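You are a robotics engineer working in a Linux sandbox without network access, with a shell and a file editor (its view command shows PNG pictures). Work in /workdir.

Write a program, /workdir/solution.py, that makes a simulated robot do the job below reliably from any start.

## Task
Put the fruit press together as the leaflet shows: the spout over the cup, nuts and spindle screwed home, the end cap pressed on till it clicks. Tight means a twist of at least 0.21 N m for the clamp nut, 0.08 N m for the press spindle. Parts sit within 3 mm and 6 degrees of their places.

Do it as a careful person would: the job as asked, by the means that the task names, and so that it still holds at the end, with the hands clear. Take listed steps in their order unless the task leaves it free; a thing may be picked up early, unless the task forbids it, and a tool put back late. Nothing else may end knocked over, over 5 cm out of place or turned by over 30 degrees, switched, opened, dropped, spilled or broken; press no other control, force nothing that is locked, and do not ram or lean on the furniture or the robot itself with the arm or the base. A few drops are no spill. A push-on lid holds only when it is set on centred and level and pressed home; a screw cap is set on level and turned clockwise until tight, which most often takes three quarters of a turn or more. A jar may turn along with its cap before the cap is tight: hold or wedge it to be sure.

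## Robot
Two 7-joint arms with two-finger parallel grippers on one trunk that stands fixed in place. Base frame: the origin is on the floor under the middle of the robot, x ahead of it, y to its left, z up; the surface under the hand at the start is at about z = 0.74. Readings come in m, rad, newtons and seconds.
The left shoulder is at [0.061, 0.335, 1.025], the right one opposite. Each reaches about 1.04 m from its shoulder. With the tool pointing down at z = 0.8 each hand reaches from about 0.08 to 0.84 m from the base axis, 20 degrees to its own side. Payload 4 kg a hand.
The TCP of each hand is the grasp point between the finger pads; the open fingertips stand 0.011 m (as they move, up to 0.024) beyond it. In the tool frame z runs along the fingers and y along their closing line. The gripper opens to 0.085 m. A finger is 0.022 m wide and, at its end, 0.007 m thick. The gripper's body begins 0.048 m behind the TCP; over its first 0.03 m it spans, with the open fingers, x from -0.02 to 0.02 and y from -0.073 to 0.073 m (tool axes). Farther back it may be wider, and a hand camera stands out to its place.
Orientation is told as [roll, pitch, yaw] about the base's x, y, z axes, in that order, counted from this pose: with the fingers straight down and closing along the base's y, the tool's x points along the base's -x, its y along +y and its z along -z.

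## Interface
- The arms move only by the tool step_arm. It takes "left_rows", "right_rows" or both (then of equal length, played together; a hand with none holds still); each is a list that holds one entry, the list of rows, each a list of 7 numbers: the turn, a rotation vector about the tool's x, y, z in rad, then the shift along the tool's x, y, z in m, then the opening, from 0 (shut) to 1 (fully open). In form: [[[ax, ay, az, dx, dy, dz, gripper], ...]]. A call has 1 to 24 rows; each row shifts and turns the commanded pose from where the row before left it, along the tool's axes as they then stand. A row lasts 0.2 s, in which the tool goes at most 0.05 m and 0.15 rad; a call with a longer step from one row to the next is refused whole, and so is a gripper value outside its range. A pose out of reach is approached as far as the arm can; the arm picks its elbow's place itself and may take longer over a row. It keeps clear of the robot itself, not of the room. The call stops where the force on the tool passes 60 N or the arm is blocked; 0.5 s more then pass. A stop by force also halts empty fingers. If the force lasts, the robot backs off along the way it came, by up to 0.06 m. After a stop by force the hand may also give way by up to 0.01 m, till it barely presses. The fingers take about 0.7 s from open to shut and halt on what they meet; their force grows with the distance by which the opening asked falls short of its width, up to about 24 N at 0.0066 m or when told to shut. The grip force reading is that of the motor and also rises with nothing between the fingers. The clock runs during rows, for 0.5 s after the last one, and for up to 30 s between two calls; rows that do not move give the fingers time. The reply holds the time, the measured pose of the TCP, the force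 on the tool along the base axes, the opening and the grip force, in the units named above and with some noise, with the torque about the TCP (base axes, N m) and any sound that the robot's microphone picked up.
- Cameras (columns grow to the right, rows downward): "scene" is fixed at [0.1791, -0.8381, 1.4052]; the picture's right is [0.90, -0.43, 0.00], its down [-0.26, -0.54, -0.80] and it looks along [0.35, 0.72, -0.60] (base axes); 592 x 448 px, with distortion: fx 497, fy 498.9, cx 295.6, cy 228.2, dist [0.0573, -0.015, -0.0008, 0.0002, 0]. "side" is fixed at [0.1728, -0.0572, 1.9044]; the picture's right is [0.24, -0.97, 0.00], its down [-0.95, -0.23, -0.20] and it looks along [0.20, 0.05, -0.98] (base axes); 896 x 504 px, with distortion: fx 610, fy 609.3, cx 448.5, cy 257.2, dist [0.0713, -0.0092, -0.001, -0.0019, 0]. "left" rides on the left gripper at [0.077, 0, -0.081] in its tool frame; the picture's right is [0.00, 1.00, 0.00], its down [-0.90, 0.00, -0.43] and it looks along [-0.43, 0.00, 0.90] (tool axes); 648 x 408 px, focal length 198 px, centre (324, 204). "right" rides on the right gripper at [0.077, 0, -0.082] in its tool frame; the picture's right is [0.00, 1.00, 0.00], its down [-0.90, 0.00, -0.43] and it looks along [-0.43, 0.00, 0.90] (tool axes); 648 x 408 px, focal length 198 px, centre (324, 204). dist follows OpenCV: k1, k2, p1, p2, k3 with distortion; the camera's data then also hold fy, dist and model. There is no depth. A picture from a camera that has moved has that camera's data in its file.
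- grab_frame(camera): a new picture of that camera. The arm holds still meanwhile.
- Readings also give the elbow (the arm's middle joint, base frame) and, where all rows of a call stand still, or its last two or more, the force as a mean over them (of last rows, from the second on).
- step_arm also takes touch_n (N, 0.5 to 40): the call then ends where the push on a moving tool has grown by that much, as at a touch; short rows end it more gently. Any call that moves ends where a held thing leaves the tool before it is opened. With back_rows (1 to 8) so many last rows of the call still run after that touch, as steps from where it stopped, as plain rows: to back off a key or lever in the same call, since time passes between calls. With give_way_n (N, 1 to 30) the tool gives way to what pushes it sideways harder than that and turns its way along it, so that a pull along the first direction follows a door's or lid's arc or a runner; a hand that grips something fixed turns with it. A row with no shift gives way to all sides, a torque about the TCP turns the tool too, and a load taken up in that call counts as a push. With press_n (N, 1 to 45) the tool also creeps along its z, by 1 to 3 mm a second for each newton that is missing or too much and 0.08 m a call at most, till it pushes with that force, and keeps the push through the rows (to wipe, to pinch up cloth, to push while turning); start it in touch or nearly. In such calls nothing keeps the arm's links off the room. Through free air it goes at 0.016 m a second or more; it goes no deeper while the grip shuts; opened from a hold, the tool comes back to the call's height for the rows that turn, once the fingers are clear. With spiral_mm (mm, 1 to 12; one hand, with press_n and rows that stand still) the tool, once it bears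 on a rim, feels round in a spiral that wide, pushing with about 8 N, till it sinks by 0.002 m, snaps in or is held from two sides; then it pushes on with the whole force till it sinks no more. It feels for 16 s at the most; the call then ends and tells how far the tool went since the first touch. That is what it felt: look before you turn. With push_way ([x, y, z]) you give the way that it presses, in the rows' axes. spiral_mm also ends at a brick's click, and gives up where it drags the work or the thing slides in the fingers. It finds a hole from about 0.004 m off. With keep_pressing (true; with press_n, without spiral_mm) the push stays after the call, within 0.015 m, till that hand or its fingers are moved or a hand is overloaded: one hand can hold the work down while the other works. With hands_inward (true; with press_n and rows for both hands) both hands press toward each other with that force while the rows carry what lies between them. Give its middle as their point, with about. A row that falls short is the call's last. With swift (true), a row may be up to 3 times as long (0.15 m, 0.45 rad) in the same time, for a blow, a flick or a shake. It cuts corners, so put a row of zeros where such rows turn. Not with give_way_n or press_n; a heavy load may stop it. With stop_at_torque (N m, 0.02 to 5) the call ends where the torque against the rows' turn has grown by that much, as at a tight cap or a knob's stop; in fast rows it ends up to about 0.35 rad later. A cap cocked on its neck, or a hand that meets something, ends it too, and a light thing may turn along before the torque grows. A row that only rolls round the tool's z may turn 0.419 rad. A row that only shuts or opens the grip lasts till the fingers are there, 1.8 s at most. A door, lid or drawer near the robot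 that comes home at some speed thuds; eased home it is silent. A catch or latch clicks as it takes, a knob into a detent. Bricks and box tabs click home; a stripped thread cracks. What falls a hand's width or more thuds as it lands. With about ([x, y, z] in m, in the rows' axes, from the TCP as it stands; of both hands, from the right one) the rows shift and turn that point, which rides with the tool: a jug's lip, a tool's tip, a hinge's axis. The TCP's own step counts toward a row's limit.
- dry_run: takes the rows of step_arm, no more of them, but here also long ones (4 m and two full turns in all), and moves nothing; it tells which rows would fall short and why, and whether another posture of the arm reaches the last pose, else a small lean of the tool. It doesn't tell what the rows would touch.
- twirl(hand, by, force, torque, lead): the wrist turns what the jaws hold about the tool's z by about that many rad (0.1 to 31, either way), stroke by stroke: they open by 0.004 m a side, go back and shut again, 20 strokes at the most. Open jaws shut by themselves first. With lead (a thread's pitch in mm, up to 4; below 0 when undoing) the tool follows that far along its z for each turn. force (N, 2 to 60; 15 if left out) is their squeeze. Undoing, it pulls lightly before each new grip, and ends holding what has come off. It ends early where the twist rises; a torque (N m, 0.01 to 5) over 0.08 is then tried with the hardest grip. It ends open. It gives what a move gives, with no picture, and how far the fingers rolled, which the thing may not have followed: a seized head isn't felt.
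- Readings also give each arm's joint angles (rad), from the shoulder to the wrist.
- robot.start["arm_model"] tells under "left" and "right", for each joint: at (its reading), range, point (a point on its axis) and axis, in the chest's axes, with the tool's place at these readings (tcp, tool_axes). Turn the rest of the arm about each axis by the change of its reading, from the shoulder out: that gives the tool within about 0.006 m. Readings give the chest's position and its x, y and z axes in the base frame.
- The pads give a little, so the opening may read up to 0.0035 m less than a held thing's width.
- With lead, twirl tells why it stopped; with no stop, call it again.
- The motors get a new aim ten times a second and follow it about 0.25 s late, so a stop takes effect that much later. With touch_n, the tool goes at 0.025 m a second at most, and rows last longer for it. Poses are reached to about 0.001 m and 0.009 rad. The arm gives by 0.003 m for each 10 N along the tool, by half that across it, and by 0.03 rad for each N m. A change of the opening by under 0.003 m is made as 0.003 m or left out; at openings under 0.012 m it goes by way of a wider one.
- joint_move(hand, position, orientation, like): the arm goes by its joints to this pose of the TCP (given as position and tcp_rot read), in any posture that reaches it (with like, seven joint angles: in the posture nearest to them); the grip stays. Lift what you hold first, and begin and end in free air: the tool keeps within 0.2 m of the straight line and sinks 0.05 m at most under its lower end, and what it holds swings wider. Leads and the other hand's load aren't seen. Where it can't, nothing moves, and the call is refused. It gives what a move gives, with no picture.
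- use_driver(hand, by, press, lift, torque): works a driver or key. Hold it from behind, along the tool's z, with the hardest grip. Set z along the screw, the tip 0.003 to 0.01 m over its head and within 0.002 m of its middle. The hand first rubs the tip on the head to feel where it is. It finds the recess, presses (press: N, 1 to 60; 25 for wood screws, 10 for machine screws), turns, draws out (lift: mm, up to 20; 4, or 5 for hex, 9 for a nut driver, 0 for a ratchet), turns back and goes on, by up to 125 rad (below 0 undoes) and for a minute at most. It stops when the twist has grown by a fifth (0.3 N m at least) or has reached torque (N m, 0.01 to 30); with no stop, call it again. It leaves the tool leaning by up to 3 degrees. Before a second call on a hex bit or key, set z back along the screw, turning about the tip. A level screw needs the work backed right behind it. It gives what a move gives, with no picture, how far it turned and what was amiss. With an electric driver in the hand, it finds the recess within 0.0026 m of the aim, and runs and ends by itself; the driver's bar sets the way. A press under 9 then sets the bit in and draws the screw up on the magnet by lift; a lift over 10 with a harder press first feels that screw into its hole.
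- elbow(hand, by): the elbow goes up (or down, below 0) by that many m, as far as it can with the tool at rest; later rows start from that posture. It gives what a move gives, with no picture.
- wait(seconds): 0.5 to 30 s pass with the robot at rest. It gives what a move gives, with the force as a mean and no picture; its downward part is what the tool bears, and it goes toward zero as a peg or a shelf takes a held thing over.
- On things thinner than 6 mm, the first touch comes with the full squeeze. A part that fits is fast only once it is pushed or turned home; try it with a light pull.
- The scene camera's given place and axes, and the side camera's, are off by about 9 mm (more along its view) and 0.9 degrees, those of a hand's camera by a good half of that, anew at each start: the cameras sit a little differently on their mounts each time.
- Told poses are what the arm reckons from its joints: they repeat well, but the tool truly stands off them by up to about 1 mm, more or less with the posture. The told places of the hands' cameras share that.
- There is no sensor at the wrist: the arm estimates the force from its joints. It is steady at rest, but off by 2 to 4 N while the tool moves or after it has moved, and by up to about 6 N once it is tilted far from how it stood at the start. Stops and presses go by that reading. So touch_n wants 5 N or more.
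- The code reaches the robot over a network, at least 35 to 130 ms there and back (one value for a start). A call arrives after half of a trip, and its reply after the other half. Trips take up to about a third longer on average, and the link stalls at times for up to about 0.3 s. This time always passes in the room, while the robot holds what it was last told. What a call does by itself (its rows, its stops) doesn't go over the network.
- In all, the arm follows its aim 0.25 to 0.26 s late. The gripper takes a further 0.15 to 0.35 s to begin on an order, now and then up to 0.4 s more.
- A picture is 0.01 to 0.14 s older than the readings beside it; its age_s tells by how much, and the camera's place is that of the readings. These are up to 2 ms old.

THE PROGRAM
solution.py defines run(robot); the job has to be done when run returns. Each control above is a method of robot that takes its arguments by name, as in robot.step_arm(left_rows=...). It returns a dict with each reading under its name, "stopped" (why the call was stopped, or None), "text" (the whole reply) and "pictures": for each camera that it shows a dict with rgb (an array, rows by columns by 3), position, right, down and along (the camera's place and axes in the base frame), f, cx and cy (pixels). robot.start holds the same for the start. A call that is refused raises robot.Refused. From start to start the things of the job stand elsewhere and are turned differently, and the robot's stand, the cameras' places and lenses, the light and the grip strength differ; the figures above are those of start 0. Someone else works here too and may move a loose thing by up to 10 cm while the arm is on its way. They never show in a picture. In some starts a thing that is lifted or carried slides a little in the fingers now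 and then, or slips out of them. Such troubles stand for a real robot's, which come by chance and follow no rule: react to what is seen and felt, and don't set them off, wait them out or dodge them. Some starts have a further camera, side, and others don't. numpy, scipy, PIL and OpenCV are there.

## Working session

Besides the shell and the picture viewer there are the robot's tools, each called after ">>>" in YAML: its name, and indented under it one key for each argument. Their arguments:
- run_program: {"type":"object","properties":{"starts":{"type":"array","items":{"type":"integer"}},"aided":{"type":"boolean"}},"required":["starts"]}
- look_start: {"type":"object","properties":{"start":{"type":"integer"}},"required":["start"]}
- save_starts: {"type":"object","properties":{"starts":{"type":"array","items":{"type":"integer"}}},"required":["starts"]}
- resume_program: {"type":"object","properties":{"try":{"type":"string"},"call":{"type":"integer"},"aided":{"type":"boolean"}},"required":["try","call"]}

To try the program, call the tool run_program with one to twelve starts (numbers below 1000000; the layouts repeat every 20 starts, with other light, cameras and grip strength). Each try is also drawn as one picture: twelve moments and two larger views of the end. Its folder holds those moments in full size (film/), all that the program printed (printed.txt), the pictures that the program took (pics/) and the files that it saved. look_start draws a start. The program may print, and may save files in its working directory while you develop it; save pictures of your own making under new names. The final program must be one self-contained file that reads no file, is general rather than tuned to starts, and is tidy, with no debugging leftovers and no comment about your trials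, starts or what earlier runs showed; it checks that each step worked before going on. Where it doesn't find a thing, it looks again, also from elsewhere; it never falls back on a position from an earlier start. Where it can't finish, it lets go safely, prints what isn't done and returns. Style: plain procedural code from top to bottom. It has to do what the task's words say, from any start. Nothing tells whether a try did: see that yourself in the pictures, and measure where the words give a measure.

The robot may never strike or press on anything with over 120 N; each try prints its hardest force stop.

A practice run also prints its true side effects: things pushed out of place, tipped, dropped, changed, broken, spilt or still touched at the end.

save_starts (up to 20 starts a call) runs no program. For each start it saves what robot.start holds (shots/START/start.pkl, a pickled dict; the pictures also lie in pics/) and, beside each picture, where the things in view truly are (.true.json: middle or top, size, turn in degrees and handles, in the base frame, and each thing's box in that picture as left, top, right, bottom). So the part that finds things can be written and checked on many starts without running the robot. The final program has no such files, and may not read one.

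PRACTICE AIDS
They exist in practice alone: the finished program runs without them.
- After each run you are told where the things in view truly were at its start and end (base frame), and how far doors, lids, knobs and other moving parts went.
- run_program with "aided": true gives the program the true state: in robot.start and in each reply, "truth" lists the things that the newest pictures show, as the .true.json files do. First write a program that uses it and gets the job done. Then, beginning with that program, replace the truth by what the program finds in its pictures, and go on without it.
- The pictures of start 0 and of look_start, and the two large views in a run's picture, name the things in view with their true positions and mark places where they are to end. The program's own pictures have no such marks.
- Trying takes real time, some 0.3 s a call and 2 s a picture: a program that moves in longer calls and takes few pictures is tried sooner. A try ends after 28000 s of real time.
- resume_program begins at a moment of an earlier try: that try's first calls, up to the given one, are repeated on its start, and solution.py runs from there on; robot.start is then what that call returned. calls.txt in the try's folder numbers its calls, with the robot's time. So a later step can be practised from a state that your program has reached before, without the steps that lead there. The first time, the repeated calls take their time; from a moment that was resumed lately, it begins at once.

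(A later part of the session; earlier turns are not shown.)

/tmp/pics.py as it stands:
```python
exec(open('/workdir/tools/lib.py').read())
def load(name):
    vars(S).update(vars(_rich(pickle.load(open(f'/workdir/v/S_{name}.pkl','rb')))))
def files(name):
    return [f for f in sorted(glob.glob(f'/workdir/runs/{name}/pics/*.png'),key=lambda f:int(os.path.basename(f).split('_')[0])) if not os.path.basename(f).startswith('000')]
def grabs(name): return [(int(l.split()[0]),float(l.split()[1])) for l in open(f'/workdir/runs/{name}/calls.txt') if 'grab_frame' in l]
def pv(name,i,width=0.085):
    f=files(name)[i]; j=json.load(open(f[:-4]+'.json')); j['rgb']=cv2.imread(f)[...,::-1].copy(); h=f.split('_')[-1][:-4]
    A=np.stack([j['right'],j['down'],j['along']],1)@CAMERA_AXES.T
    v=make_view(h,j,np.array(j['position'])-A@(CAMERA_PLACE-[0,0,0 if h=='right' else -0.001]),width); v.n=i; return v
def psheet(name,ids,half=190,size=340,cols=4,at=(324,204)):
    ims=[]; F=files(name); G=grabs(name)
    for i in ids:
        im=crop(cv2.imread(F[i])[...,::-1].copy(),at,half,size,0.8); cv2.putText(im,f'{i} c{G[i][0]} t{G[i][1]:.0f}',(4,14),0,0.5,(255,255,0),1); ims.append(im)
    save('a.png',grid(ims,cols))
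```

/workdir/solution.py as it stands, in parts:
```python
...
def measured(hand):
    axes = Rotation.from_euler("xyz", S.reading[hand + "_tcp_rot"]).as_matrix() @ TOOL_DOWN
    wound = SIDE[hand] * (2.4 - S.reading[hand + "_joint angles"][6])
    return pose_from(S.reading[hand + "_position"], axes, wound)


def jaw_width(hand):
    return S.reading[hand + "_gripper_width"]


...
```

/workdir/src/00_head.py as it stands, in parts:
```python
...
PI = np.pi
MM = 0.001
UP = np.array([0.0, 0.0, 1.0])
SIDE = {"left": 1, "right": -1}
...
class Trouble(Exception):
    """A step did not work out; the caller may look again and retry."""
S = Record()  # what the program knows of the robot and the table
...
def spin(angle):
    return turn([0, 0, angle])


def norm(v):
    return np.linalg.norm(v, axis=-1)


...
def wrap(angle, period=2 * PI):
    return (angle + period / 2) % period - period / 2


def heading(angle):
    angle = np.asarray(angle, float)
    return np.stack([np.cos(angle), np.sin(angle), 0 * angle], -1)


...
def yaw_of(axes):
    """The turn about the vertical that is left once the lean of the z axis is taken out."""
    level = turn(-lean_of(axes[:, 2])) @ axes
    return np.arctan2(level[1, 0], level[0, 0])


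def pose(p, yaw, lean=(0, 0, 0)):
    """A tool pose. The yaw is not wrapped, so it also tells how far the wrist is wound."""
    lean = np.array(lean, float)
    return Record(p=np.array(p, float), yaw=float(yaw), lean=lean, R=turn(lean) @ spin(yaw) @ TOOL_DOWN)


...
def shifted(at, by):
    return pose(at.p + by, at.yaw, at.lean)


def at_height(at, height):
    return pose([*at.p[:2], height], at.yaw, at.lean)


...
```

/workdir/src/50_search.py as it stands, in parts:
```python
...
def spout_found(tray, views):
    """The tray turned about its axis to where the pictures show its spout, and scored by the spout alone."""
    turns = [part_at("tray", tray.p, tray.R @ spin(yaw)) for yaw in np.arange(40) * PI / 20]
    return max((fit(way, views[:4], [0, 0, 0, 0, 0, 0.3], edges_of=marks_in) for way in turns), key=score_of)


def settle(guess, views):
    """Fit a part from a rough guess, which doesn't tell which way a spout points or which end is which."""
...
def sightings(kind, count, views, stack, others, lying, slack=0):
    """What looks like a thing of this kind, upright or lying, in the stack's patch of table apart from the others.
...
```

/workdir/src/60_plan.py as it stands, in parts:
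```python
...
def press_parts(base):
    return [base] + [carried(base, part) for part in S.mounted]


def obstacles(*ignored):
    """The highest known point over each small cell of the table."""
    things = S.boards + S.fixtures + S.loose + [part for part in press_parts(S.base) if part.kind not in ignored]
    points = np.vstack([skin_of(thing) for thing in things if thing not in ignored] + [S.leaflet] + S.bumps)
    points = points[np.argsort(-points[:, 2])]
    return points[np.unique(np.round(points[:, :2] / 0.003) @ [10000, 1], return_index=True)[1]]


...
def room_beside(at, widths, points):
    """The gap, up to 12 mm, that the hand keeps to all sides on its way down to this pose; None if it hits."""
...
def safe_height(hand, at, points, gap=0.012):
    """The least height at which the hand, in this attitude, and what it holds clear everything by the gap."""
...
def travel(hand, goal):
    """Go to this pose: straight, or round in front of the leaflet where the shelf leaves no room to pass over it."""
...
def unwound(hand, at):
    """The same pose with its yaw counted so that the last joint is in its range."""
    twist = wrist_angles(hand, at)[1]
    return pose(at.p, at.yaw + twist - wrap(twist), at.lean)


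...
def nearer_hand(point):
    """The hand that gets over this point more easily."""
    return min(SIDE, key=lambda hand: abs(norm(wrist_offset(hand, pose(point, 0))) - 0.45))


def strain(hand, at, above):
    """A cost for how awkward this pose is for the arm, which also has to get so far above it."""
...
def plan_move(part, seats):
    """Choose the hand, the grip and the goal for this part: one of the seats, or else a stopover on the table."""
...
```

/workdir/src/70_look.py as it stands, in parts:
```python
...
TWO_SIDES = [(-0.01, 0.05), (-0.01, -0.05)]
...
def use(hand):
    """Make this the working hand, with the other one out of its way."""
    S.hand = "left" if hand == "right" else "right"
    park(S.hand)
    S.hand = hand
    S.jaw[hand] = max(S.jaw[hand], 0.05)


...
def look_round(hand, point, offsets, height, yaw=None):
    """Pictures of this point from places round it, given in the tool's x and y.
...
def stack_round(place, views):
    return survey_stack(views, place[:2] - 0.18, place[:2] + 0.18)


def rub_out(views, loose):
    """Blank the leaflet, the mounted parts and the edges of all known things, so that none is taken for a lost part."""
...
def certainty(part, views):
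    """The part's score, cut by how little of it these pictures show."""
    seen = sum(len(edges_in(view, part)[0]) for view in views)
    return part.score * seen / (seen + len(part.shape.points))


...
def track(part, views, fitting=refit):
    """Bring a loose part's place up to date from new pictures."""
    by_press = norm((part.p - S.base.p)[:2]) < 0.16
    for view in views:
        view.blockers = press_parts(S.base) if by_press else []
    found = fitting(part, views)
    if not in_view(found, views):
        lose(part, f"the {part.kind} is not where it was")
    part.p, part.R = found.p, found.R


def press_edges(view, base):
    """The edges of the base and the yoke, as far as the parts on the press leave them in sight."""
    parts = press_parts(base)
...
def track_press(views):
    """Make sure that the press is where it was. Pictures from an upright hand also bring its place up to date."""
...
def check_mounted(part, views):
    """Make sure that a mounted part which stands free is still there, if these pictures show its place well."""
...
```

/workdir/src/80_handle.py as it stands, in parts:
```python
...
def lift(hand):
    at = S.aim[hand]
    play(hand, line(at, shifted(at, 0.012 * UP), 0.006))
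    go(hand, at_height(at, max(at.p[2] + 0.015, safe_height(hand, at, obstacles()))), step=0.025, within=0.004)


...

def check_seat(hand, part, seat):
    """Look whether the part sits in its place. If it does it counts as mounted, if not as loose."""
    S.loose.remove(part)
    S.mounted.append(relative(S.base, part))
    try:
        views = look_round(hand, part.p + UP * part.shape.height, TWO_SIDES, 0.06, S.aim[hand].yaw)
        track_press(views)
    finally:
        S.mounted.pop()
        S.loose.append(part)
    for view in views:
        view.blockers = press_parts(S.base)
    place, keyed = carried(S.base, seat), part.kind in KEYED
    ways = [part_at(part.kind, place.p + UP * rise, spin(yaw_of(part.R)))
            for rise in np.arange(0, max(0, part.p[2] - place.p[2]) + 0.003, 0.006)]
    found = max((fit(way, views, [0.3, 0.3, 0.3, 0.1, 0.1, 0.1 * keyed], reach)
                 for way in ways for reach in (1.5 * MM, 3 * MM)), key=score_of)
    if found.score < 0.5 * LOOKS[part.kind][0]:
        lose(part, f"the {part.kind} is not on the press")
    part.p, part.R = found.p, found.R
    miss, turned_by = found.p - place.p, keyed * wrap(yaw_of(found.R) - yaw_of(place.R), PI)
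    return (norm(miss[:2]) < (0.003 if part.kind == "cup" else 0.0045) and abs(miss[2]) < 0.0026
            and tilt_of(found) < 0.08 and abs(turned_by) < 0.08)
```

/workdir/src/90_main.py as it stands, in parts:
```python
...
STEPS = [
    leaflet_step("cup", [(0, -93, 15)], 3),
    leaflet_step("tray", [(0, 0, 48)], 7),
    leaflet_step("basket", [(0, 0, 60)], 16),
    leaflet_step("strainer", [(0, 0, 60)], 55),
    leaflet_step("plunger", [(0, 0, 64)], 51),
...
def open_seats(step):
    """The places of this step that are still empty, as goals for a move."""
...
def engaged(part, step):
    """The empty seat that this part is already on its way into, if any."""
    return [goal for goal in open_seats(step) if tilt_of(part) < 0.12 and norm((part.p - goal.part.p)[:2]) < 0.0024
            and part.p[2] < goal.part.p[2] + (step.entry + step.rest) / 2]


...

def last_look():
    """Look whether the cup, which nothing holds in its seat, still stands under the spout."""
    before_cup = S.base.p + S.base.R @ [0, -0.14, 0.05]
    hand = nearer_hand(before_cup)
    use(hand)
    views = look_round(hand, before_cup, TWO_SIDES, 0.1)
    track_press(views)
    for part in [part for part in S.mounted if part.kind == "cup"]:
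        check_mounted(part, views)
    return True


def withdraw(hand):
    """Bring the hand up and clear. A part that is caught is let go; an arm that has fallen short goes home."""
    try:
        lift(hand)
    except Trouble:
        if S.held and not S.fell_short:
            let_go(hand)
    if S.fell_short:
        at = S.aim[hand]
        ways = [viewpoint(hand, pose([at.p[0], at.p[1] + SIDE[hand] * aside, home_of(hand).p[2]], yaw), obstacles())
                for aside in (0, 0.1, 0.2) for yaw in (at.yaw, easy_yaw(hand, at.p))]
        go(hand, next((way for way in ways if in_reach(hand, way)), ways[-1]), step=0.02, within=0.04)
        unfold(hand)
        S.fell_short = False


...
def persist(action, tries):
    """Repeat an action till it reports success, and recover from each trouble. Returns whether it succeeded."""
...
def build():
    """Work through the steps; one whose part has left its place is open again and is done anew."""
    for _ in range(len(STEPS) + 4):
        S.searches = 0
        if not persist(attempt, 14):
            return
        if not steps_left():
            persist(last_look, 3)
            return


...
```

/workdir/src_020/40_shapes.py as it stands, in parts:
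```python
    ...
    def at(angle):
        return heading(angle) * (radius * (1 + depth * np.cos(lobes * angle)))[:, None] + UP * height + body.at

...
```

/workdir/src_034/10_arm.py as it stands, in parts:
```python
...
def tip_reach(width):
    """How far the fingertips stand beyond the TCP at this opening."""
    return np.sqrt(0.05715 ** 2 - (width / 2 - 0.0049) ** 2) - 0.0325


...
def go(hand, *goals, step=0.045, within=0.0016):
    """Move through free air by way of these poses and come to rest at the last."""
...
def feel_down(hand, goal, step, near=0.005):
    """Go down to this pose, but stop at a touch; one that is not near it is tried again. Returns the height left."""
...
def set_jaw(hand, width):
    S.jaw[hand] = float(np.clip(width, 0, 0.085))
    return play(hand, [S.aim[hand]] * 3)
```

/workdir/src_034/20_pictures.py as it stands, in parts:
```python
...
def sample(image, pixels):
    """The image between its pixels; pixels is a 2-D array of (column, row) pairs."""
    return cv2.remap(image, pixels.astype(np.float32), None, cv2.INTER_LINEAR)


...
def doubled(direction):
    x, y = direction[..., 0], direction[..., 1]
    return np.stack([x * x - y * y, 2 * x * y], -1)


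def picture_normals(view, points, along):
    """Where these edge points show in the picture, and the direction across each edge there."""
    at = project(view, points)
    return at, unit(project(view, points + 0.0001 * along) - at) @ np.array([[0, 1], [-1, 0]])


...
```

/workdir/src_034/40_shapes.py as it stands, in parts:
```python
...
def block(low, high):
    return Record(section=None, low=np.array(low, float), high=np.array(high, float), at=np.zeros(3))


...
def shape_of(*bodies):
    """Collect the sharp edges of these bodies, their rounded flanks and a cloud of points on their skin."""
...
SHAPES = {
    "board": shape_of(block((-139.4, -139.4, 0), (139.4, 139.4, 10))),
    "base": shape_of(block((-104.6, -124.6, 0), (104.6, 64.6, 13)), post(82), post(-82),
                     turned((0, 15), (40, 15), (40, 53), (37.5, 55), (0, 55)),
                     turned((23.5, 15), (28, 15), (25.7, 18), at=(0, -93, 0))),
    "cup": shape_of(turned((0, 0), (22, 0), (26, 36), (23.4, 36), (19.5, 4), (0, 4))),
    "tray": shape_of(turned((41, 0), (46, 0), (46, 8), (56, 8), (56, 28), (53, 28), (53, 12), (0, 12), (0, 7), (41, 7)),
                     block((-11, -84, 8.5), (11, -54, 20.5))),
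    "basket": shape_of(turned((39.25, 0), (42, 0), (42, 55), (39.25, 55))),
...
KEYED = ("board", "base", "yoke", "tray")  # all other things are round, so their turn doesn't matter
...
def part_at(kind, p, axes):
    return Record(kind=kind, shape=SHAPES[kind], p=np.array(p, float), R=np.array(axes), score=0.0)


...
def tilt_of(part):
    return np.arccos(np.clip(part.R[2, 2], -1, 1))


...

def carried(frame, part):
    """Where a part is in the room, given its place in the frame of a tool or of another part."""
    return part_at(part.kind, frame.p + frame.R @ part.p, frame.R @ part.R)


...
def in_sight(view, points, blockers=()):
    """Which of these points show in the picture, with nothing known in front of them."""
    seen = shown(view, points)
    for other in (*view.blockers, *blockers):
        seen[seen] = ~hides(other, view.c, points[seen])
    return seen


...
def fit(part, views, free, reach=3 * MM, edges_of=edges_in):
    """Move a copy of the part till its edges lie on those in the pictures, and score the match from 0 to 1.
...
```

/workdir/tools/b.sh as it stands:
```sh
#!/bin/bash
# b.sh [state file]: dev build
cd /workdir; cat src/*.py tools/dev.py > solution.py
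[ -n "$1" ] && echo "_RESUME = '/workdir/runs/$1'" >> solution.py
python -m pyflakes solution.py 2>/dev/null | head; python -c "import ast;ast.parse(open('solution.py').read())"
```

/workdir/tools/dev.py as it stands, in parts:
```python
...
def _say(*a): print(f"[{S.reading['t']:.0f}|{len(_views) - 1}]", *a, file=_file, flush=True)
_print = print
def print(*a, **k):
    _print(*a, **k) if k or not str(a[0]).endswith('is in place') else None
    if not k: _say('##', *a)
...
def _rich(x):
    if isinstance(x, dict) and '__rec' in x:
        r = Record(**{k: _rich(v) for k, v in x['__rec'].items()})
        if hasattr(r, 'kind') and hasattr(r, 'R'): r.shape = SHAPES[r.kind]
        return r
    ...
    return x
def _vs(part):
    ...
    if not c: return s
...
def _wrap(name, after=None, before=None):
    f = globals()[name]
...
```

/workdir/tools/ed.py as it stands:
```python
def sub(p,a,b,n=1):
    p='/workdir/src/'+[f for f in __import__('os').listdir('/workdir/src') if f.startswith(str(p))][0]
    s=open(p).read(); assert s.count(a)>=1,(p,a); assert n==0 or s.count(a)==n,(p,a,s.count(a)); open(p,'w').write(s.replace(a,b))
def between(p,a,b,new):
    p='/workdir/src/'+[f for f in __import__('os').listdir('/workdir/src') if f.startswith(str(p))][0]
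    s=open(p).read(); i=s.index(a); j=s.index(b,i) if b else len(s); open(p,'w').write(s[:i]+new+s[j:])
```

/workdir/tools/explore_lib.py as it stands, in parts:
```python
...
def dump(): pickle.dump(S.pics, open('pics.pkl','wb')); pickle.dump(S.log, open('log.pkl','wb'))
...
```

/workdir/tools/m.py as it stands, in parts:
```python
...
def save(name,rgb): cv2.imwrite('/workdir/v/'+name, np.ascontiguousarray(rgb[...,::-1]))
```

View /workdir/v/a.png

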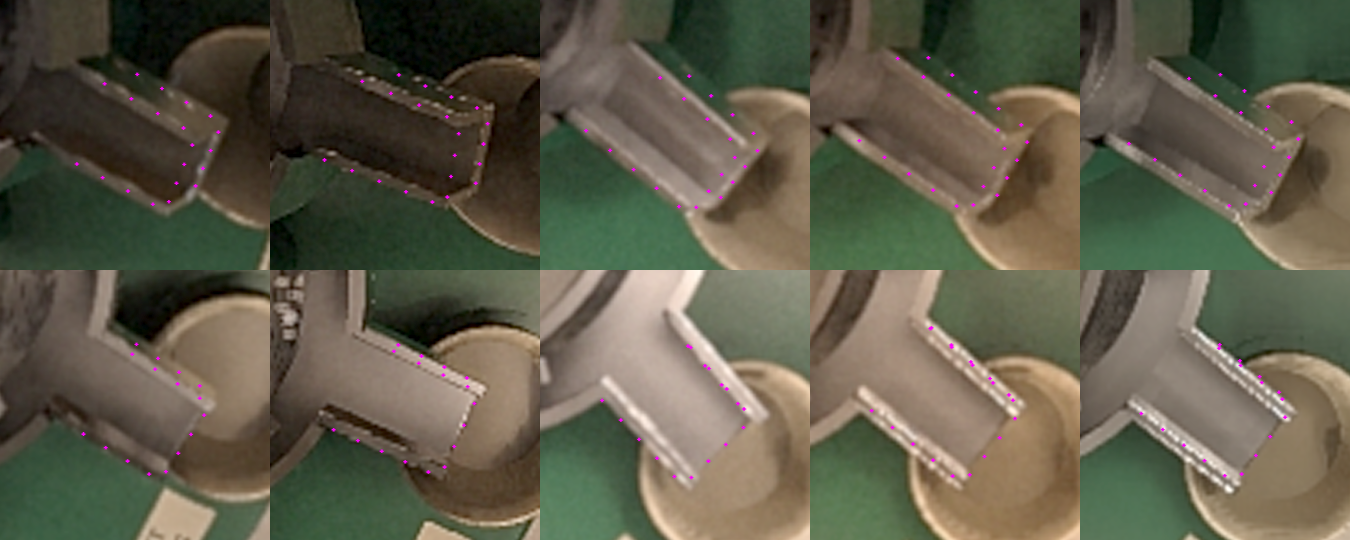

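```bash
cd /workdir; cat > /tmp/t5.py <<'EOF'
exec(open('/tmp/pics.py').read())
TRUE={141:-2,143:-96,145:-87,146:-87}
xs=np.arange(-20,20.1,0.25); zs=np.arange(0,36.1,0.25); X,Z=np.meshgrid(xs,zs)
tot={y:[0,0] for y in (-62,-70,-79)}; ys=np.arange(-95,-70,0.25); Y2,Z2=np.meshgrid(ys,zs); end=[0,0]
for k in TRUE:
    n=f'035_start{k}'; load(n); G=grabs(n); F=files(n); S.lost={}
    t=part_at('tray',S.base.p+UP*0.048,spin(np.radians(TRUE[k]))); spout=t.p+t.R@[0,-0.07,0.015]
    for i in range(38,len(G)):
        j=json.load(open(F[i][:-4]+'.json')); c=np.array(j['position'])
        if norm(c-spout)>0.2 or G[i][1]<215: continue
        v=pv(n,i,0.04)
        S.mounted=[part_at(s.kind,s.places[int(j>0 and STEPS[j-1] is s)],np.eye(3)) for j,s in enumerate(STEPS)]
        v.blockers=[p for p in press_parts(S.base) if p.kind in('yoke','basket','wheel')]
        if not in_sight(v,spout[None]+np.array([[0.012,0,0],[-0.012,0,0],[0,0.012,0],[0,-0.012,0]])).all(): continue
        for y in tot:
            for dy in (-3,0,3):
                P=t.p+np.stack([X,0*X+y+dy,Z],-1)*MM@t.R.T; at,ac=picture_normals(v,P,t.R[:,1]+0*P)
                tot[y][0]+=np.sum(sample(v.edges,at)*doubled(ac),2); tot[y][1]+=1
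        for dx in (-5,0,5):
            P=t.p+np.stack([0*Y2+dx,Y2,Z2],-1)*MM@t.R.T; at,ac=picture_normals(v,P,t.R[:,0]+0*P)
            end[0]+=np.sum(sample(v.edges,at)*doubled(ac),2); end[1]+=1
ims=[]
for name,(a,c) in list(tot.items())+[('end',end)]:
    a=a/c; print(name,c/3,a.max()); pk=np.argwhere((a==cv2.dilate(a,np.ones((5,5))))&(a>0.6*a.max())); print([((ys if name=='end' else xs)[j],zs[i],round(float(a[i,j]),2)) for i,j in pk])
    im=cv2.resize((a.clip(0)/a.max()*255).astype(np.uint8)[::-1],None,fx=2.3,fy=2.3); ims.append(cv2.cvtColor(im,cv2.COLOR_GRAY2RGB))
save('a.png',np.hstack(ims))
EOF
python /tmp/t5.py | sed 's/np.float64//g'
```

```text
-62 19.0 0.5634842544087215
[((-11.5), (0.0), 0.42), ((-8.25), (0.0), 0.37), ((-4.25), (0.25), 0.34), ((-13.5), (1.75), 0.34), ((-8.25), (1.75), 0.4), ((8.5), (2.0), 0.35), ((10.25), (2.5), 0.4), ((-7.0), (2.75), 0.37), ((-13.5), (3.0), 0.4), ((-6.0), (3.25), 0.36), ((9.25), (3.25), 0.38), ((10.75), (3.5), 0.36), ((8.0), (4.25), 0.39), ((10.0), (4.25), 0.37), ((-13.0), (4.5), 0.39), ((-10.0), (4.75), 0.35), ((-13.0), (5.25), 0.39), ((9.0), (5.75), 0.42), ((11.25), (6.0), 0.45), ((7.5), (7.0), 0.46), ((-16.75), (7.25), 0.38), ((-11.5), (7.5), 0.49), ((-8.75), (7.5), 0.35), ((-15.25), (8.0), 0.4), ((11.75), (9.0), 0.54), ((-12.5), (9.25), 0.45), ((9.75), (9.5), 0.43), ((7.5), (10.0), 0.52), ((12.0), (10.0), 0.51), ((-14.75), (10.75), 0.39), ((-9.75), (10.75), 0.56), ((9.25), (11.0), 0.42), ((7.5), (11.25), 0.53), ((-13.75), (11.5), 0.37), ((-12.25), (11.75), 0.44), ((-15.25), (12.0), 0.36), ((-7.75), (12.0), 0.43), ((12.0), (12.75), 0.5), ((-6.25), (13.0), 0.36), ((-10.25), (13.25), 0.46), ((-15.0), (13.5), 0.35), ((-9.5), (13.5), 0.45), ((7.25), (13.5), 0.39), ((13.5), (13.5), 0.43), ((-13.75), (13.75), 0.38), ((-12.5),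 (13.75), 0.39), ((5.25), (14.0), 0.38), ((12.0), (14.0), 0.4), ((-7.0), (14.5), 0.45), ((-3.75), (14.5), 0.38), ((14.75), (14.5), 0.4), ((7.75), (14.75), 0.4), ((-12.75), (15.25), 0.37), ((-9.25), (15.5), 0.37), ((14.25), (15.5), 0.39), ((-5.0), (15.75), 0.37), ((5.25), (15.75), 0.34), ((11.5), (15.75), 0.37), ((-14.25), (16.0), 0.38), ((-4.25), (16.25), 0.37), ((-3.5), (16.75), 0.37), ((7.75), (16.75), 0.38), ((-9.0), (18.25), 0.34), ((-2.5), (18.75), 0.36), ((10.0), (18.75), 0.39), ((5.5), (19.0), 0.36), ((-9.0), (19.25), 0.36), ((11.0), (19.25), 0.41), ((6.5), (19.75), 0.37), ((-11.5), (20.25), 0.56), ((-8.75), (20.25), 0.34), ((10.0), (20.25), 0.4), ((8.0), (21.0), 0.39), ((-12.75), (21.25), 0.52), ((8.0), (22.5), 0.36), ((11.5), (22.75), 0.5), ((-8.75), (23.0), 0.48), ((8.75), (23.0), 0.36), ((-12.0), (23.25), 0.49), ((-10.75), (23.5), 0.49), ((-7.25), (23.5), 0.46), ((13.5), (23.75), 0.48), ((10.25), (24.0), 0.37), ((-8.75), (24.5), 0.51), ((12.0), (24.75), 0.43), ((-12.25), (25.0), 0.48), ((-7.75), (25.25), 0.48), ((13.0), (25.5), 0.42), ((-7.0), (25.75), 0.47), ((-10.25), (26.25), 0.51), ((-7.5), (27.0), 0.41), ((-6.75), (27.5), 0.41), ((-8.25), (30.0), 0.35)]
-70 19.0 0.5979021315193012
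[((-15.0), (0.25), 0.37), ((-10.75), (0.5), 0.37), ((-14.0), (1.0), 0.37), ((-8.25), (1.75), 0.42), ((10.0), (2.5), 0.38), ((-6.25), (3.25), 0.41), ((-13.0), (4.5), 0.37), ((-5.5), (5.25), 0.38), ((-10.5), (5.5), 0.4), ((10.75), (5.5), 0.39), ((6.25), (6.0), 0.4), ((-10.75), (6.75), 0.45), ((7.0), (6.75), 0.42), ((10.75), (7.25), 0.44), ((-12.0), (8.25), 0.41), ((8.5), (8.25), 0.37), ((-12.5), (9.25), 0.42), ((11.0), (9.5), 0.47), ((7.25), (9.75), 0.48), ((-14.5), (10.75), 0.38), ((-10.0), (10.75), 0.6), ((9.5), (11.0), 0.45), ((7.25), (11.25), 0.49), ((-12.5), (11.75), 0.44), ((-7.75), (11.75), 0.38), ((11.5), (12.5), 0.47), ((-9.75), (13.25), 0.48), ((7.25), (13.75), 0.48), ((11.75), (14.0), 0.4), ((-7.25), (14.25), 0.42), ((7.75), (15.0), 0.43), ((-14.75), (15.25), 0.38), ((-9.0), (15.25), 0.4), ((5.25), (16.0), 0.37), ((-4.0), (16.25), 0.37), ((7.25), (17.75), 0.4), ((-13.25), (18.75), 0.38), ((-11.5), (19.0), 0.47), ((-9.0), (19.0), 0.37), ((10.75), (19.0), 0.45), ((-11.5), (20.25), 0.59), ((-8.75), (20.5), 0.37), ((7.75), (20.5), 0.38), ((-13.5), (20.75), 0.49), ((9.5), (21.5), 0.36), ((12.25), (21.5), 0.47), ((-12.25), (22.25), 0.5), ((-9.75), (22.25), 0.48), ((11.5), (22.5), 0.51), ((8.0), (22.75), 0.39), ((-8.75), (23.25), 0.51), ((10.25), (23.25), 0.37), ((-10.75), (23.5), 0.54), ((13.5), (23.5), 0.55), ((-7.25), (23.75), 0.5), ((10.75), (24.25), 0.37), ((-8.5), (24.75), 0.54), ((11.75), (24.75), 0.41), ((13.25), (24.75), 0.47), ((-12.25), (25.0), 0.41), ((-6.75), (25.75), 0.55), ((-10.25), (26.0), 0.49), ((-8.0), (26.75), 0.44), ((-6.75), (27.75), 0.46), ((5.25), (33.25), 0.42), ((6.5), (34.25), 0.37)]
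-79 19.0 0.5619050761214615
[((10.25), (2.0), 0.37), ((-12.25), (8.75), 0.35), ((10.75), (8.75), 0.48), ((13.5), (10.5), 0.41), ((-9.75), (10.75), 0.36), ((9.5), (11.25), 0.36), ((7.25), (11.5), 0.38), ((-12.25), (11.75), 0.35), ((8.75), (12.25), 0.37), ((11.5), (12.5), 0.41), ((7.25), (13.25), 0.35), ((14.75), (14.5), 0.38), ((-18.75), (14.75), 0.38), ((14.5), (15.75), 0.37), ((-17.25), (16.5), 0.36), ((-17.75), (18.0), 0.35), ((7.25), (18.0), 0.4), ((11.0), (18.25), 0.39), ((-17.0), (18.75), 0.36), ((-13.5), (18.75), 0.34), ((-11.25), (19.25), 0.47), ((-13.75), (20.5), 0.46), ((-11.25), (20.5), 0.53), ((7.75), (20.5), 0.37), ((9.5), (21.5), 0.35), ((-10.5), (22.0), 0.52), ((11.5), (22.25), 0.56), ((7.5), (22.5), 0.34), ((-11.5), (23.0), 0.49), ((-8.75), (23.0), 0.48), ((-10.5), (23.5), 0.51), ((-7.5), (23.5), 0.46), ((13.25), (23.5), 0.52), ((-8.25), (24.75), 0.49), ((11.75), (24.75), 0.43), ((-12.25), (25.25), 0.35), ((-7.25), (25.5), 0.52), ((13.0), (25.5), 0.48), ((-9.5), (26.75), 0.45), ((15.25), (26.75), 0.35), ((-7.0), (27.5), 0.48), ((-1.75), (30.0), 0.34)]
end 19.0 0.6284209634082558
[((-84.5), (8.5), 0.55), ((-84.25), (11.5), 0.61), ((-84.25), (12.5), 0.63), ((-83.75), (16.0), 0.38), ((-84.0), (17.5), 0.38)]
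```

View /workdir/v/a.png

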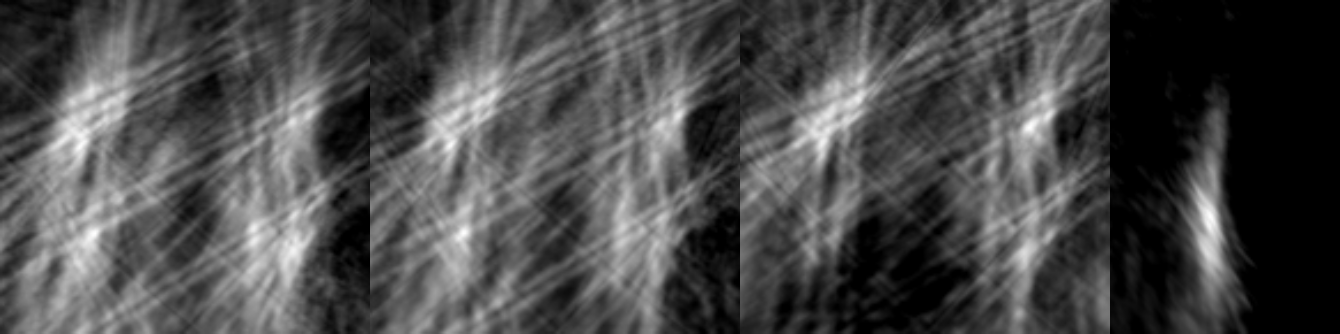

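```bash
cd /workdir; cat > /tmp/t6.py <<'EOF'
exec(open('/tmp/pics.py').read())
TRUE={140:-7,141:-2,143:-96,145:-87,146:-87}; SEAT={140:39,141:36,143:38,145:38,146:39}
D=[]
for k in TRUE:
    n=f'035_start{k}'; load(n); G=grabs(n); S.lost={}
    S.mounted=[part_at(s.kind,s.places[int(j>0 and STEPS[j-1] is s)],np.eye(3)) for j,s in enumerate(STEPS)]
    V=[pv(n,j,0.05) for j in (len(G)-2,len(G)-1)]; track_press(V)
    for v in V: v.blockers=[p for p in press_parts(S.base) if p.kind!='tray']
    W=[pv(n,j,0.019) for j in (SEAT[k],SEAT[k]+1)]
    for v in W: v.blockers=[p for p in press_parts(S.base) if p.kind in('base','cup')]
    D.append((k,S.base,V,W))
body=SHAPES['tray'].bodies[0]
for name,bs in [('old',[block((-11,-84,8.5),(11,-54,20.5))])]+[((wo,wi,top),[block((-wo,-84,8),(-wi,-54,top)),block((wi,-84,8),(wo,-54,top)),block((-wi,-84,8),(wi,-54,12))]) for wo,wi,top in ((11,8,22),(11,8,23),(11.5,8.5,22),(11.5,8,22),(11,8.5,22),(11,8,21))]+[('solid22',[block((-11,-84,8),(11,-54,22))])]:
    SHAPES['tray']=shape_of(body,*bs); s=f'{name}: '
    for k,b,V,W in D:
        seat=carried(b,part_at('tray',[0,0,0.048],np.eye(3)))
        def best(seat,V): return max((fit(part_at('tray',seat.p,seat.R@spin(y)),V,[0,0,0,0,0,0.3],edges_of=marks_in) for y in np.arange(-2,3)*PI/20),key=score_of)
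        a=best(seat,V); f=fit(seat,W,[0.3,0.3,0.3,0.1,0.1,0.1]); c=best(f,W)
        s+=f'| {np.degrees(yaw_of(a.R))-TRUE[k]:+.1f}/{a.score:.2f} {np.degrees(yaw_of(c.R))-(TRUE[k] if k!=140 else 0):+.1f}/{c.score:.2f}/{f.score:.2f} '
    print(s)
EOF
python /tmp/t6.py
```

```text
old: | +1.2/0.34 +0.1/0.40/0.52 | -0.1/0.32 +0.2/0.33/0.54 | +0.1/0.42 +2.5/0.33/0.56 | -2.2/0.45 +0.6/0.39/0.56 | -2.7/0.32 -0.2/0.31/0.57 
(11, 8, 22): | +1.4/0.31 -0.3/0.35/0.50 | +0.1/0.37 -0.1/0.42/0.54 | +0.2/0.44 +0.1/0.40/0.56 | -1.8/0.46 +0.1/0.41/0.55 | -2.1/0.37 -0.1/0.37/0.56 
(11, 8, 23): | +1.6/0.30 -0.1/0.36/0.50 | +0.5/0.33 +0.3/0.41/0.54 | +0.2/0.44 -0.2/0.40/0.56 | -1.6/0.42 +0.4/0.41/0.55 | -1.9/0.36 +0.0/0.36/0.56 
(11.5, 8.5, 22): | +0.6/0.38 -0.6/0.48/0.51 | +0.9/0.38 -0.0/0.53/0.56 | -0.0/0.39 +0.3/0.49/0.57 | -0.8/0.42 -0.2/0.50/0.56 | -0.8/0.42 -1.0/0.42/0.57 
(11.5, 8, 22): | +0.5/0.34 -0.8/0.41/0.51 | +0.6/0.34 -0.2/0.46/0.55 | +0.2/0.43 +0.3/0.46/0.56 | -1.5/0.41 -0.2/0.46/0.56 | -1.2/0.35 -0.9/0.40/0.56 
(11, 8.5, 22): | +1.0/0.32 -0.5/0.42/0.50 | +0.5/0.34 +0.1/0.49/0.55 | +0.0/0.41 +0.1/0.44/0.56 | -2.1/0.39 -0.1/0.46/0.55 | -0.9/0.34 -0.8/0.40/0.56 
(11, 8, 21): | +1.3/0.32 -0.2/0.34/0.49 | -0.0/0.35 -0.4/0.41/0.54 | +0.2/0.45 +0.4/0.39/0.55 | -1.9/0.46 -0.1/0.39/0.55 | -2.4/0.37 -0.6/0.35/0.55 
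solid22: | +1.2/0.30 +0.3/0.36/0.52 | +0.2/0.36 +0.5/0.34/0.55 | +0.3/0.41 -0.7/0.29/0.56 | -1.9/0.41 +0.6/0.35/0.55 | +0.1/0.38 +0.1/0.32/0.57 
```

```bash
cd /workdir; python - <<'EOF'
exec(open('tools/ed.py').read())
sub('40','''                     block((-11, -84, 8.5), (11, -54, 20.5))),''','''                     block((-11.5, -84, 8), (-8.5, -54, 22)), block((-8.5, -84, 8), (8.5, -54, 12)),
                     block((8.5, -84, 8), (11.5, -54, 22))),''')
sub('40','''def carried(frame, part):''','''def misturn(part, place):
    """By how much a tray or a yoke is turned from this place; the yoke fits either way round."""
    return (part.kind in KEYED) * abs(wrap(yaw_of(part.R) - yaw_of(place.R), PI if part.kind == "yoke" else 2 * PI))


def carried(frame, part):''')
sub('80','''    part.p, part.R = found.p, found.R
    miss, turned_by = found.p - place.p, keyed * wrap(yaw_of(found.R) - yaw_of(place.R), PI)
    return (norm(miss[:2]) < (0.003 if part.kind == "cup" else 0.0045) and abs(miss[2]) < 0.0026
            and tilt_of(found) < 0.08 and abs(turned_by) < 0.08)
''','''    if part.kind == "tray":
        found = spout_found(found, views)
    part.p, part.R, miss = found.p, found.R, found.p - place.p
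    return (norm(miss[:2]) < (0.003 if part.kind == "cup" else 0.0045) and abs(miss[2]) < 0.0026
            and tilt_of(found) < 0.08 and misturn(found, place) < 0.06)
''')
sub('80','''def check_seat(hand, part, seat):''','''def turn_spout(tray, goal):
    """Cage the mounted tray's spout between the fingers and swing it round to this goal's."""
    def swing(hand):
        yaws = yaw_of(goal.R) + np.linspace(wrap(yaw_of(tray.R) - yaw_of(goal.R)), 0, 6)
        tips = [pose(tray.p + spin(yaw) @ [0, -0.076, 0.014], yaw + PI / 2, 0.25 * heading(yaw)) for yaw in yaws]
        return [unwound(hand, shifted(at, -tip_reach(0.025) * at.R[:, 2])) for at in tips]

    hand = min(SIDE, key=lambda hand: max(strain(hand, at, 0.15) for at in swing(hand)))
    use(hand)
    first, *others = swing(hand)
    S.jaw[hand] = 0.038
    travel(hand, at_height(first, safe_height(hand, first, obstacles())))
    if feel_down(hand, first, 0.004) > 0.003:
        raise Trouble("something is in the way of the fingers beside the spout")
    set_jaw(hand, 0.0245)
    go(hand, *others, step=0.003, within=0.003)
    set_jaw(hand, 0.038)
    lift(hand)


def check_seat(hand, part, seat):''')
sub('90','''            and part.p[2] < goal.part.p[2] + (step.entry + step.rest) / 2]''','''            and part.p[2] < goal.part.p[2] + (step.entry + step.rest) / 2 and misturn(part, goal.part) < 0.05]''')
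between('90','def last_look():','def withdraw(','''def last_look():
    """Look at the cup and the spout, which nothing holds fast, and put the spout right. Returns True if it was."""
    before_cup = S.base.p + S.base.R @ [0, -0.14, 0.05]
    hand = nearer_hand(before_cup)
    use(hand)
    views = look_round(hand, before_cup, TWO_SIDES, 0.1)
    track_press(views)
    for part in [part for part in S.mounted if part.kind == "cup"]:
        check_mounted(part, views)
    for view in views:
        view.blockers = [part for part in press_parts(S.base) if part.kind != "tray"]
    place = next(part for part in press_parts(S.base) if part.kind == "tray")
    tray = spout_found(place, views)
    if tray.score < 0.22:
        return False
    if misturn(tray, place) < 0.065:
        return True
    print("the spout has been turned aside")
    turn_spout(tray, place)
    return False


''')
sub('90','''            persist(last_look, 3)
''','''            if not persist(last_look, 4):
                print("The spout was not seen over the cup.")
''')
EOF
cat src/*.py | awk 'length>120'
cat > tools/lab4.py <<'EOF'


# ---- lab: turn the spout aside before the last look
_wrap('spout_found', lambda r, *a: S.base and _say('  spout', _vs(r)))
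_last, _done = last_look, []
def last_look():
    if not _done:
        _done.append(1); place = next(p for p in press_parts(S.base) if p.kind == 'tray')
        turn_spout(place, part_at('tray', place.p, place.R @ spin(0.25 if S.base.p[1] > 0.07 else -0.15))); _say('LAB turned')
    return _last()
EOF
cat > /tmp/t7.py <<'EOF'
exec(open('/tmp/pics.py').read())
for k in (140,141,143,145,146,148):
    load(f'035_start{k}'); S.loose=[]; S.bumps=[]; S.failed=[]; S.held=None
    S.mounted=[part_at(s.kind,s.places[int(j>0 and STEPS[j-1] is s)],np.eye(3)) for j,s in enumerate(STEPS)]
    tray=carried(S.base,S.mounted[1]); out=[]
    for d in (0,0.15,-0.3,0.5):
        yaw=yaw_of(tray.R)+d; at=pose(tray.p+spin(yaw)@[0,-0.076,0.014],yaw+PI/2,0.25*heading(yaw)); at=shifted(at,-tip_reach(0.025)*at.R[:,2])
        out.append((room_beside(at,[0.038,0.0245],obstacles('tray')),[round(float(strain(h,unwound(h,at),0.15)),2) for h in SIDE]))
    print(k,out)
n='035_start148'; load(n); S.mounted=[part_at('cup',STEPS[0].places[0],np.eye(3))]; S.loose=[p for p in S.loose if p.kind not in('tray','cup')]; S.lost={'tray':None}; S.bumps=[]; S.failed=[]
W=[pv(n,i,0.05) for i in range(35,40)]; t0=time.time()
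rub_out(W,S.loose); st=stack_round(np.array([0.53,0.15,0.8]),W)
F=sightings('tray',1,W,st,S.loose+press_parts(S.base)[1:],False)
print('near',[(p.p*1e3,np.degrees(tilt_of(p)),np.degrees(yaw_of(p.R)),p.score,certainty(p,W)) for p in F],time.time()-t0)
C=[pv(n,i) for i in range(62,66)]
for v in C: v.blockers=press_parts(S.base)
t=settle(part_at('tray',*pickle.load(open('/tmp/t148.pkl','rb'))),C); print('settle',t.p*1e3,np.degrees(tilt_of(t)),np.degrees(yaw_of(t.R)),t.score)
S.loose.append(t); m=plan_move(t,open_seats(STEPS[1])); print(m.cost, m.cost<np.inf and (m.hand,m.grip.style,np.degrees(m.at.lean),m.goal.seat is not None))
EOF
python /tmp/t7.py | sed 's/np.float64//g'
```

```text
140 [((0.012), [0.42, 0.69]), ((0.012), [0.7, 0.64]), ((0.012), [0.46, 0.83]), ((0.008), [1.44, 0.56])]
141 [((0.012), [0.96, 0.67]), ((0.012), [1.37, 0.62]), ((0.012), [0.46, 0.8]), ((0.008), [inf, 0.54])]
143 [((0.012), [0.94, 0.77]), ((0.012), [0.84, 0.85]), ((0.012), [inf, 0.66]), ((0.008), [0.68, 1.11])]
145 [((0.012), [0.92, 0.84]), ((0.012), [0.82, 0.92]), ((0.012), [inf, 0.71]), ((0.008), [0.67, inf])]
146 [((0.012), [0.81, 0.78]), ((0.012), [0.73, 0.85]), ((0.012), [1.45, 0.66]), ((0.008), [0.61, 1.12])]
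148 [((0.012), [0.75, 0.75]), ((0.012), [0.68, 0.83]), ((0.012), [1.44, 0.64]), ((0.008), [0.58, 1.1])]
near [(array([555.251, 118.321, 769.35 ]), (38.584847148495015), (-90.17960540734799), (0.5404483470379463), (0.29909980290616806)), (array([555.252, 118.32 , 769.349]), (38.58337804400002), (-90.17068601925924), (0.5407637555591416), (0.2992743591371964))] 33.94088006019592
settle [555.072 118.56  769.242] 38.58531358736779 -90.25389139167015 0.5594431662082275
12.968185391279023 ('left', (0, -1, 0.3, 0.0, 0.0, (5.235987755982989)), array([-2.715, 21.929,  0.   ]), False)
```

```bash
cd /workdir; cp -r src src_036; tools/b.sh; cat tools/lab4.py >> solution.py
```

```text
(no output)
```

>>> run_program:
  starts: [140,148]
  aided: true

```text
start 140: the program ran to its end; ended at 1084 s after 652 calls; force stops 0; side effects: none; picture: runs/036_start140/film.png
truly, at the start (base frame, m): press base middle [0.494, 0.021, 0.837], turned 0.0 degrees; juice cup middle [0.533, -0.388, 0.768], turned 88.0 degrees; juice tray middle [0.572, 0.449, 0.763], turned -4.0 degrees; press basket middle [0.435, 0.264, 0.777], turned -97.0 degrees; strainer disc middle [0.407, 0.467, 0.756], turned 173.0 degrees; plunger middle [0.44, 0.373, 0.785], turned 90.0 degrees; yoke bar middle [0.609, -0.288, 0.758], turned -92.0 degrees; hand wheel middle [0.37, -0.301, 0.756], turned -23.0 degrees; spacer sleeve middle [0.583, -0.476, 0.77], turned 154.0 degrees; thick washer middle [0.355, -0.221, 0.752], turned 8.0 degrees; spacer sleeve middle [0.538, -0.241, 0.78], turned 88.0 degrees; thick washer middle [0.47, -0.239, 0.754], turned 88.0 degrees; press spindle middle [0.536, -0.311, 0.787], turned 88.0 degrees; end cap middle [0.442, -0.285, 0.759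], turned 163.0 degrees; clamp nut middle [0.386, -0.441, 0.749], turned -122.0 degrees; clamp nut middle [0.586, -0.136, 0.751], turned -130.0 degrees
truly, at the end (base frame, m): press base middle [0.494, 0.021, 0.837], turned 0.0 degrees; juice cup middle [0.494, -0.042, 0.773], turned -167.0 degrees; juice tray middle [0.495, 0.037, 0.802], turned 0.0 degrees; press basket middle [0.495, 0.05, 0.827], turned -126.0 degrees; strainer disc middle [0.495, 0.05, 0.81], turned 99.0 degrees; plunger middle [0.495, 0.051, 0.839], turned 61.0 degrees; yoke bar middle [0.494, 0.051, 0.903], turned -180.0 degrees; hand wheel middle [0.494, 0.051, 0.933], turned 23.0 degrees; spacer sleeve middle [0.577, 0.051, 0.865], turned -129.0 degrees; thick washer middle [0.576, 0.051, 0.915], turned -19.0 degrees; spacer sleeve middle [0.412, 0.051, 0.865], turned 113.0 degrees; thick washer middle [0.412, 0.05, 0.915], turned 111.0 degrees; press spindle middle [0.494, 0.051, 0.912], turned 135.0 degrees; end cap middle [0.494, 0.051, 0.949], turned -152.0 degrees; clamp nut middle [0.412, 0.051, 0.936], turned 12.0 degrees; clamp nut middle [0.576, 0.051, 0.936], turned -124.0 degrees
the spout has been turned aside

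start 148: the program ran to its end; ended at 1120 s after 651 calls; force stops 0; side effects: none; picture: runs/036_start148/film.png
truly, at the start (base frame, m): press base middle [0.458, 0.091, 0.837], turned -87.0 degrees; juice cup middle [0.488, -0.292, 0.768], turned 90.0 degrees; juice tray middle [0.547, 0.442, 0.764], turned -20.0 degrees; press basket middle [0.566, 0.269, 0.776], turned 102.0 degrees; strainer disc middle [0.356, 0.343, 0.76], turned -176.0 degrees; plunger middle [0.38, 0.477, 0.785], turned -88.0 degrees; yoke bar middle [0.56, -0.19, 0.758], turned -90.0 degrees; hand wheel middle [0.315, -0.259, 0.756], turned 46.0 degrees; spacer sleeve middle [0.305, -0.013, 0.77], turned -75.0 degrees; thick washer middle [0.469, -0.398, 0.744], turned -12.0 degrees; spacer sleeve middle [0.441, -0.216, 0.78], turned 0.0 degrees; thick washer middle [0.462, -0.139, 0.754], turned 162.0 degrees; press spindle middle [0.488, -0.215, 0.787], turned 90.0 degrees; end cap middle [0.506, -0.154, 0.759], turned 99.0 degrees; clamp nut middle [0.389, -0.108, 0.759], turned -166.0 degrees; clamp nut middle [0.316, 0.05, 0.749], turned -114.0 degrees
truly, at the end (base frame, m): press base middle [0.458, 0.091, 0.837], turned -87.0 degrees; juice cup middle [0.395, 0.088, 0.773], turned 93.0 degrees; juice tray middle [0.474, 0.092, 0.802], turned -87.0 degrees; press basket middle [0.487, 0.093, 0.827], turned 93.0 degrees; strainer disc middle [0.487, 0.093, 0.81], turned -142.0 degrees; plunger middle [0.488, 0.092, 0.839], turned -144.0 degrees; yoke bar middle [0.488, 0.092, 0.903], turned -88.0 degrees; hand wheel middle [0.488, 0.092, 0.933], turned 68.0 degrees; spacer sleeve middle [0.484, 0.174, 0.865], turned -48.0 degrees; thick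 washer middle [0.484, 0.174, 0.915], turned 50.0 degrees; spacer sleeve middle [0.492, 0.01, 0.865], turned 9.0 degrees; thick washer middle [0.491, 0.01, 0.915], turned 153.0 degrees; press spindle middle [0.488, 0.092, 0.912], turned 125.0 degrees; end cap middle [0.488, 0.092, 0.948], turned 132.0 degrees; clamp nut middle [0.492, 0.01, 0.936], turned -163.0 degrees; clamp nut middle [0.484, 0.174, 0.936], turned -128.0 degrees
the strainer is not where it was
the spout has been turned aside
```

```bash
cd /workdir; for n in 140 148; do echo == $n; grep -E "##|spout|LAB|search_near|RELAY|Trace|Error|^\[.*end" runs/036_start$n/log.txt | grep -v "is in place" | cut -c1-200 | tail -32; grep "== attempt" runs/036_start$n/log.txt | tail -1; done
```

```text
== 140
[82|21]   spout tray@[570.9 459.8 746.7] tilt 8 s0.40 err[-1.9 -1.2 -2.4] T9 dyaw0.7
[82|21]   spout tray@[ 535.4 -354.7  741.2] tilt 2 s0.09 err[ -37.3 -817.3   -7.8] T9 dyaw-0.4
[82|21]   spout tray@[ 518.9 -198.6  744.5] tilt 11 s0.12 err[ -54.9 -659.    -4.7] T9 dyaw-6.8
[82|21]   spout tray@[ 362.6 -333.6  741.4] tilt 2 s0.14 err[-210.6 -796.9   -7.6] T9 dyaw4.3
[82|21]   spout tray@[ 542.3 -200.2  741.8] tilt 7 s0.33 err[ -30.2 -661.4   -7.3] T9 dyaw-87.9
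[172|33]   spout tray@[571.8 460.2 746.9] tilt 9 s0.55 err[-1.1 -0.5 -2.2] T9 dyaw0.2
[210|39]   spout tray@[493.4  51.5 787.7] tilt 1 s0.46 err[-0.8  0.6 -0.3] T0 dyaw0.4
[541|97] plan washer@[ 358.8 -220.9  749.1] tilt 56 s0.47 err[ 0.5  0.1 -0.7] T51 left RELAY [ 421.  -226.7  781. ] c11.3 lean26/0 yaw0/120 st0,30,0,0 o21
[1001|145] LAB turned
[1022|147]   spout tray@[493.9  51.4 788. ] tilt 0 s0.49 err[0.2 0.5 0. ] T0 dyaw-0.1
[1022|147] ## the spout has been turned aside
[1072|149]   spout tray@[494.2  51.3 788. ] tilt 0 s0.46 err[-0.8  0.3  0. ] T0 dyaw1.1
[1084|149] end
[914|137] == attempt cap t=913.70 real 1125
== 148
[83|21]   spout tray@[551.9 455.3 749.4] tilt 1 s0.47 err[-0.1  0.  -0.6] T0 dyaw0.6
[83|21]   spout tray@[ 474.1 -101.4  738.7] tilt 5 s0.16 err[ -76.6 -556.5  -11.3] T0 dyaw-2.3
[83|21]   spout tray@[ 366.9 -101.2  735.3] tilt 5 s0.39 err[-186.2 -556.7  -14.8] T0 dyaw22.1
[83|21]   spout tray@[ 430.9 -102.7  738.7] tilt 4 s0.38 err[-122.  -558.   -11.4] T0 dyaw18.2
[83|21]   spout tray@[ 489.  -256.6  744.5] tilt 5 s0.15 err[ -61.6 -712.2   -5.6] T0 dyaw14.3
[172|31]   spout tray@[552.2 455.5 750.2] tilt 0 s0.42 err[0.3 0.4 0.2] T0 dyaw0.3
[208|37]   spout tray@[488.9  92.3 787.9] tilt 0 s0.43 err[-0.1 -0.2 -0.1] T0 dyaw-0.1
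[266|50] ## the strainer is not where it was
[280|55]   search_near strainer ['strainer@[450.6 334.2 750. ] tilt 0 s0.71 err[0.6 0.2 0. ] T0']
[1076|151] LAB turned
[1083|153]   spout tray@[488.8  92.4 788. ] tilt 0 s0.48 err[0.3 0.5 0. ] T0 dyaw0.3
[1083|153] ## the spout has been turned aside
[1110|155]   spout tray@[488.7  92.4 788. ] tilt 0 s0.48 err[ 0.8 -0.4  0. ] T0 dyaw-0.9
[1120|155] end
[999|143] == attempt cap t=999.40 real 1202
```

```bash
cd /workdir; cat > tools/lab5.py <<'EOF'


# ---- lab: go on from a moment of an unaided try with a state worked out offline
_wrap('spout_found', lambda r, *a: S.base and _say('  spout', _vs(r)))
def run(robot):
    try:
        vars(S).update(vars(_rich(_pk.load(open(_STATE, 'rb')))))
        S.robot, S.reading = robot, robot.start
        S.aim = {h: measured(h) for h in SIDE}; S.jaw = {h: jaw_width(h) for h in SIDE}; S.surveys = {h: 1 for h in SIDE}
        S.bumps, S.failed, S.lost, S.searches, S.fumbles = [], [], {}, 0, 0
        S.held = S.move = None; S.base_moved = S.fell_short = S.troubled = S.clicked = False
        S.hand = min(SIDE, key=lambda h: norm((S.aim[h].p - S.base.p)[:2]))
        S.mounted = [part_at(s.kind, s.places[int(j > 0 and STEPS[j - 1] is s)], np.eye(3)) for j, s in enumerate(STEPS[:_DONE])]
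        S.loose = [p for p in S.loose if p.kind not in [q.kind for q in S.mounted] + list(_LOST)]
        for kind, p in _LOST.items(): S.lost[kind] = part_at(kind, p, np.eye(3))
        _print('done', persist(attempt, 14))
    except Exception:
        _say(_tb.format_exc()); _print(_tb.format_exc()[-600:])
    _say('end'); _pk.dump(_views, open('views.pkl', 'wb'))
EOF
tools/b.sh; cat tools/lab5.py >> solution.py; echo "_STATE, _DONE, _LOST = '/workdir/v/S_035_start148.pkl', 1, {'tray': [0.52, 0.13, 0.93]}" >> solution.py; awk '$2>505 && $2<525' runs/035_start140/calls.txt | tr '\n' ';'
```

```text
331 505.6 s step_arm;332 505.7 s grab_frame;333 511.6 s step_arm;334 512.8 s step_arm;335 513.6 s joint_move;336 514.6 s step_arm;337 514.7 s dry_run;338 514.8 s dry_run;339 520.3 s step_arm;340 520.3 s grab_frame;341 522.6 s step_arm;342 522.7 s grab_frame;343 523.1 s dry_run;344 523.1 s dry_run;
```

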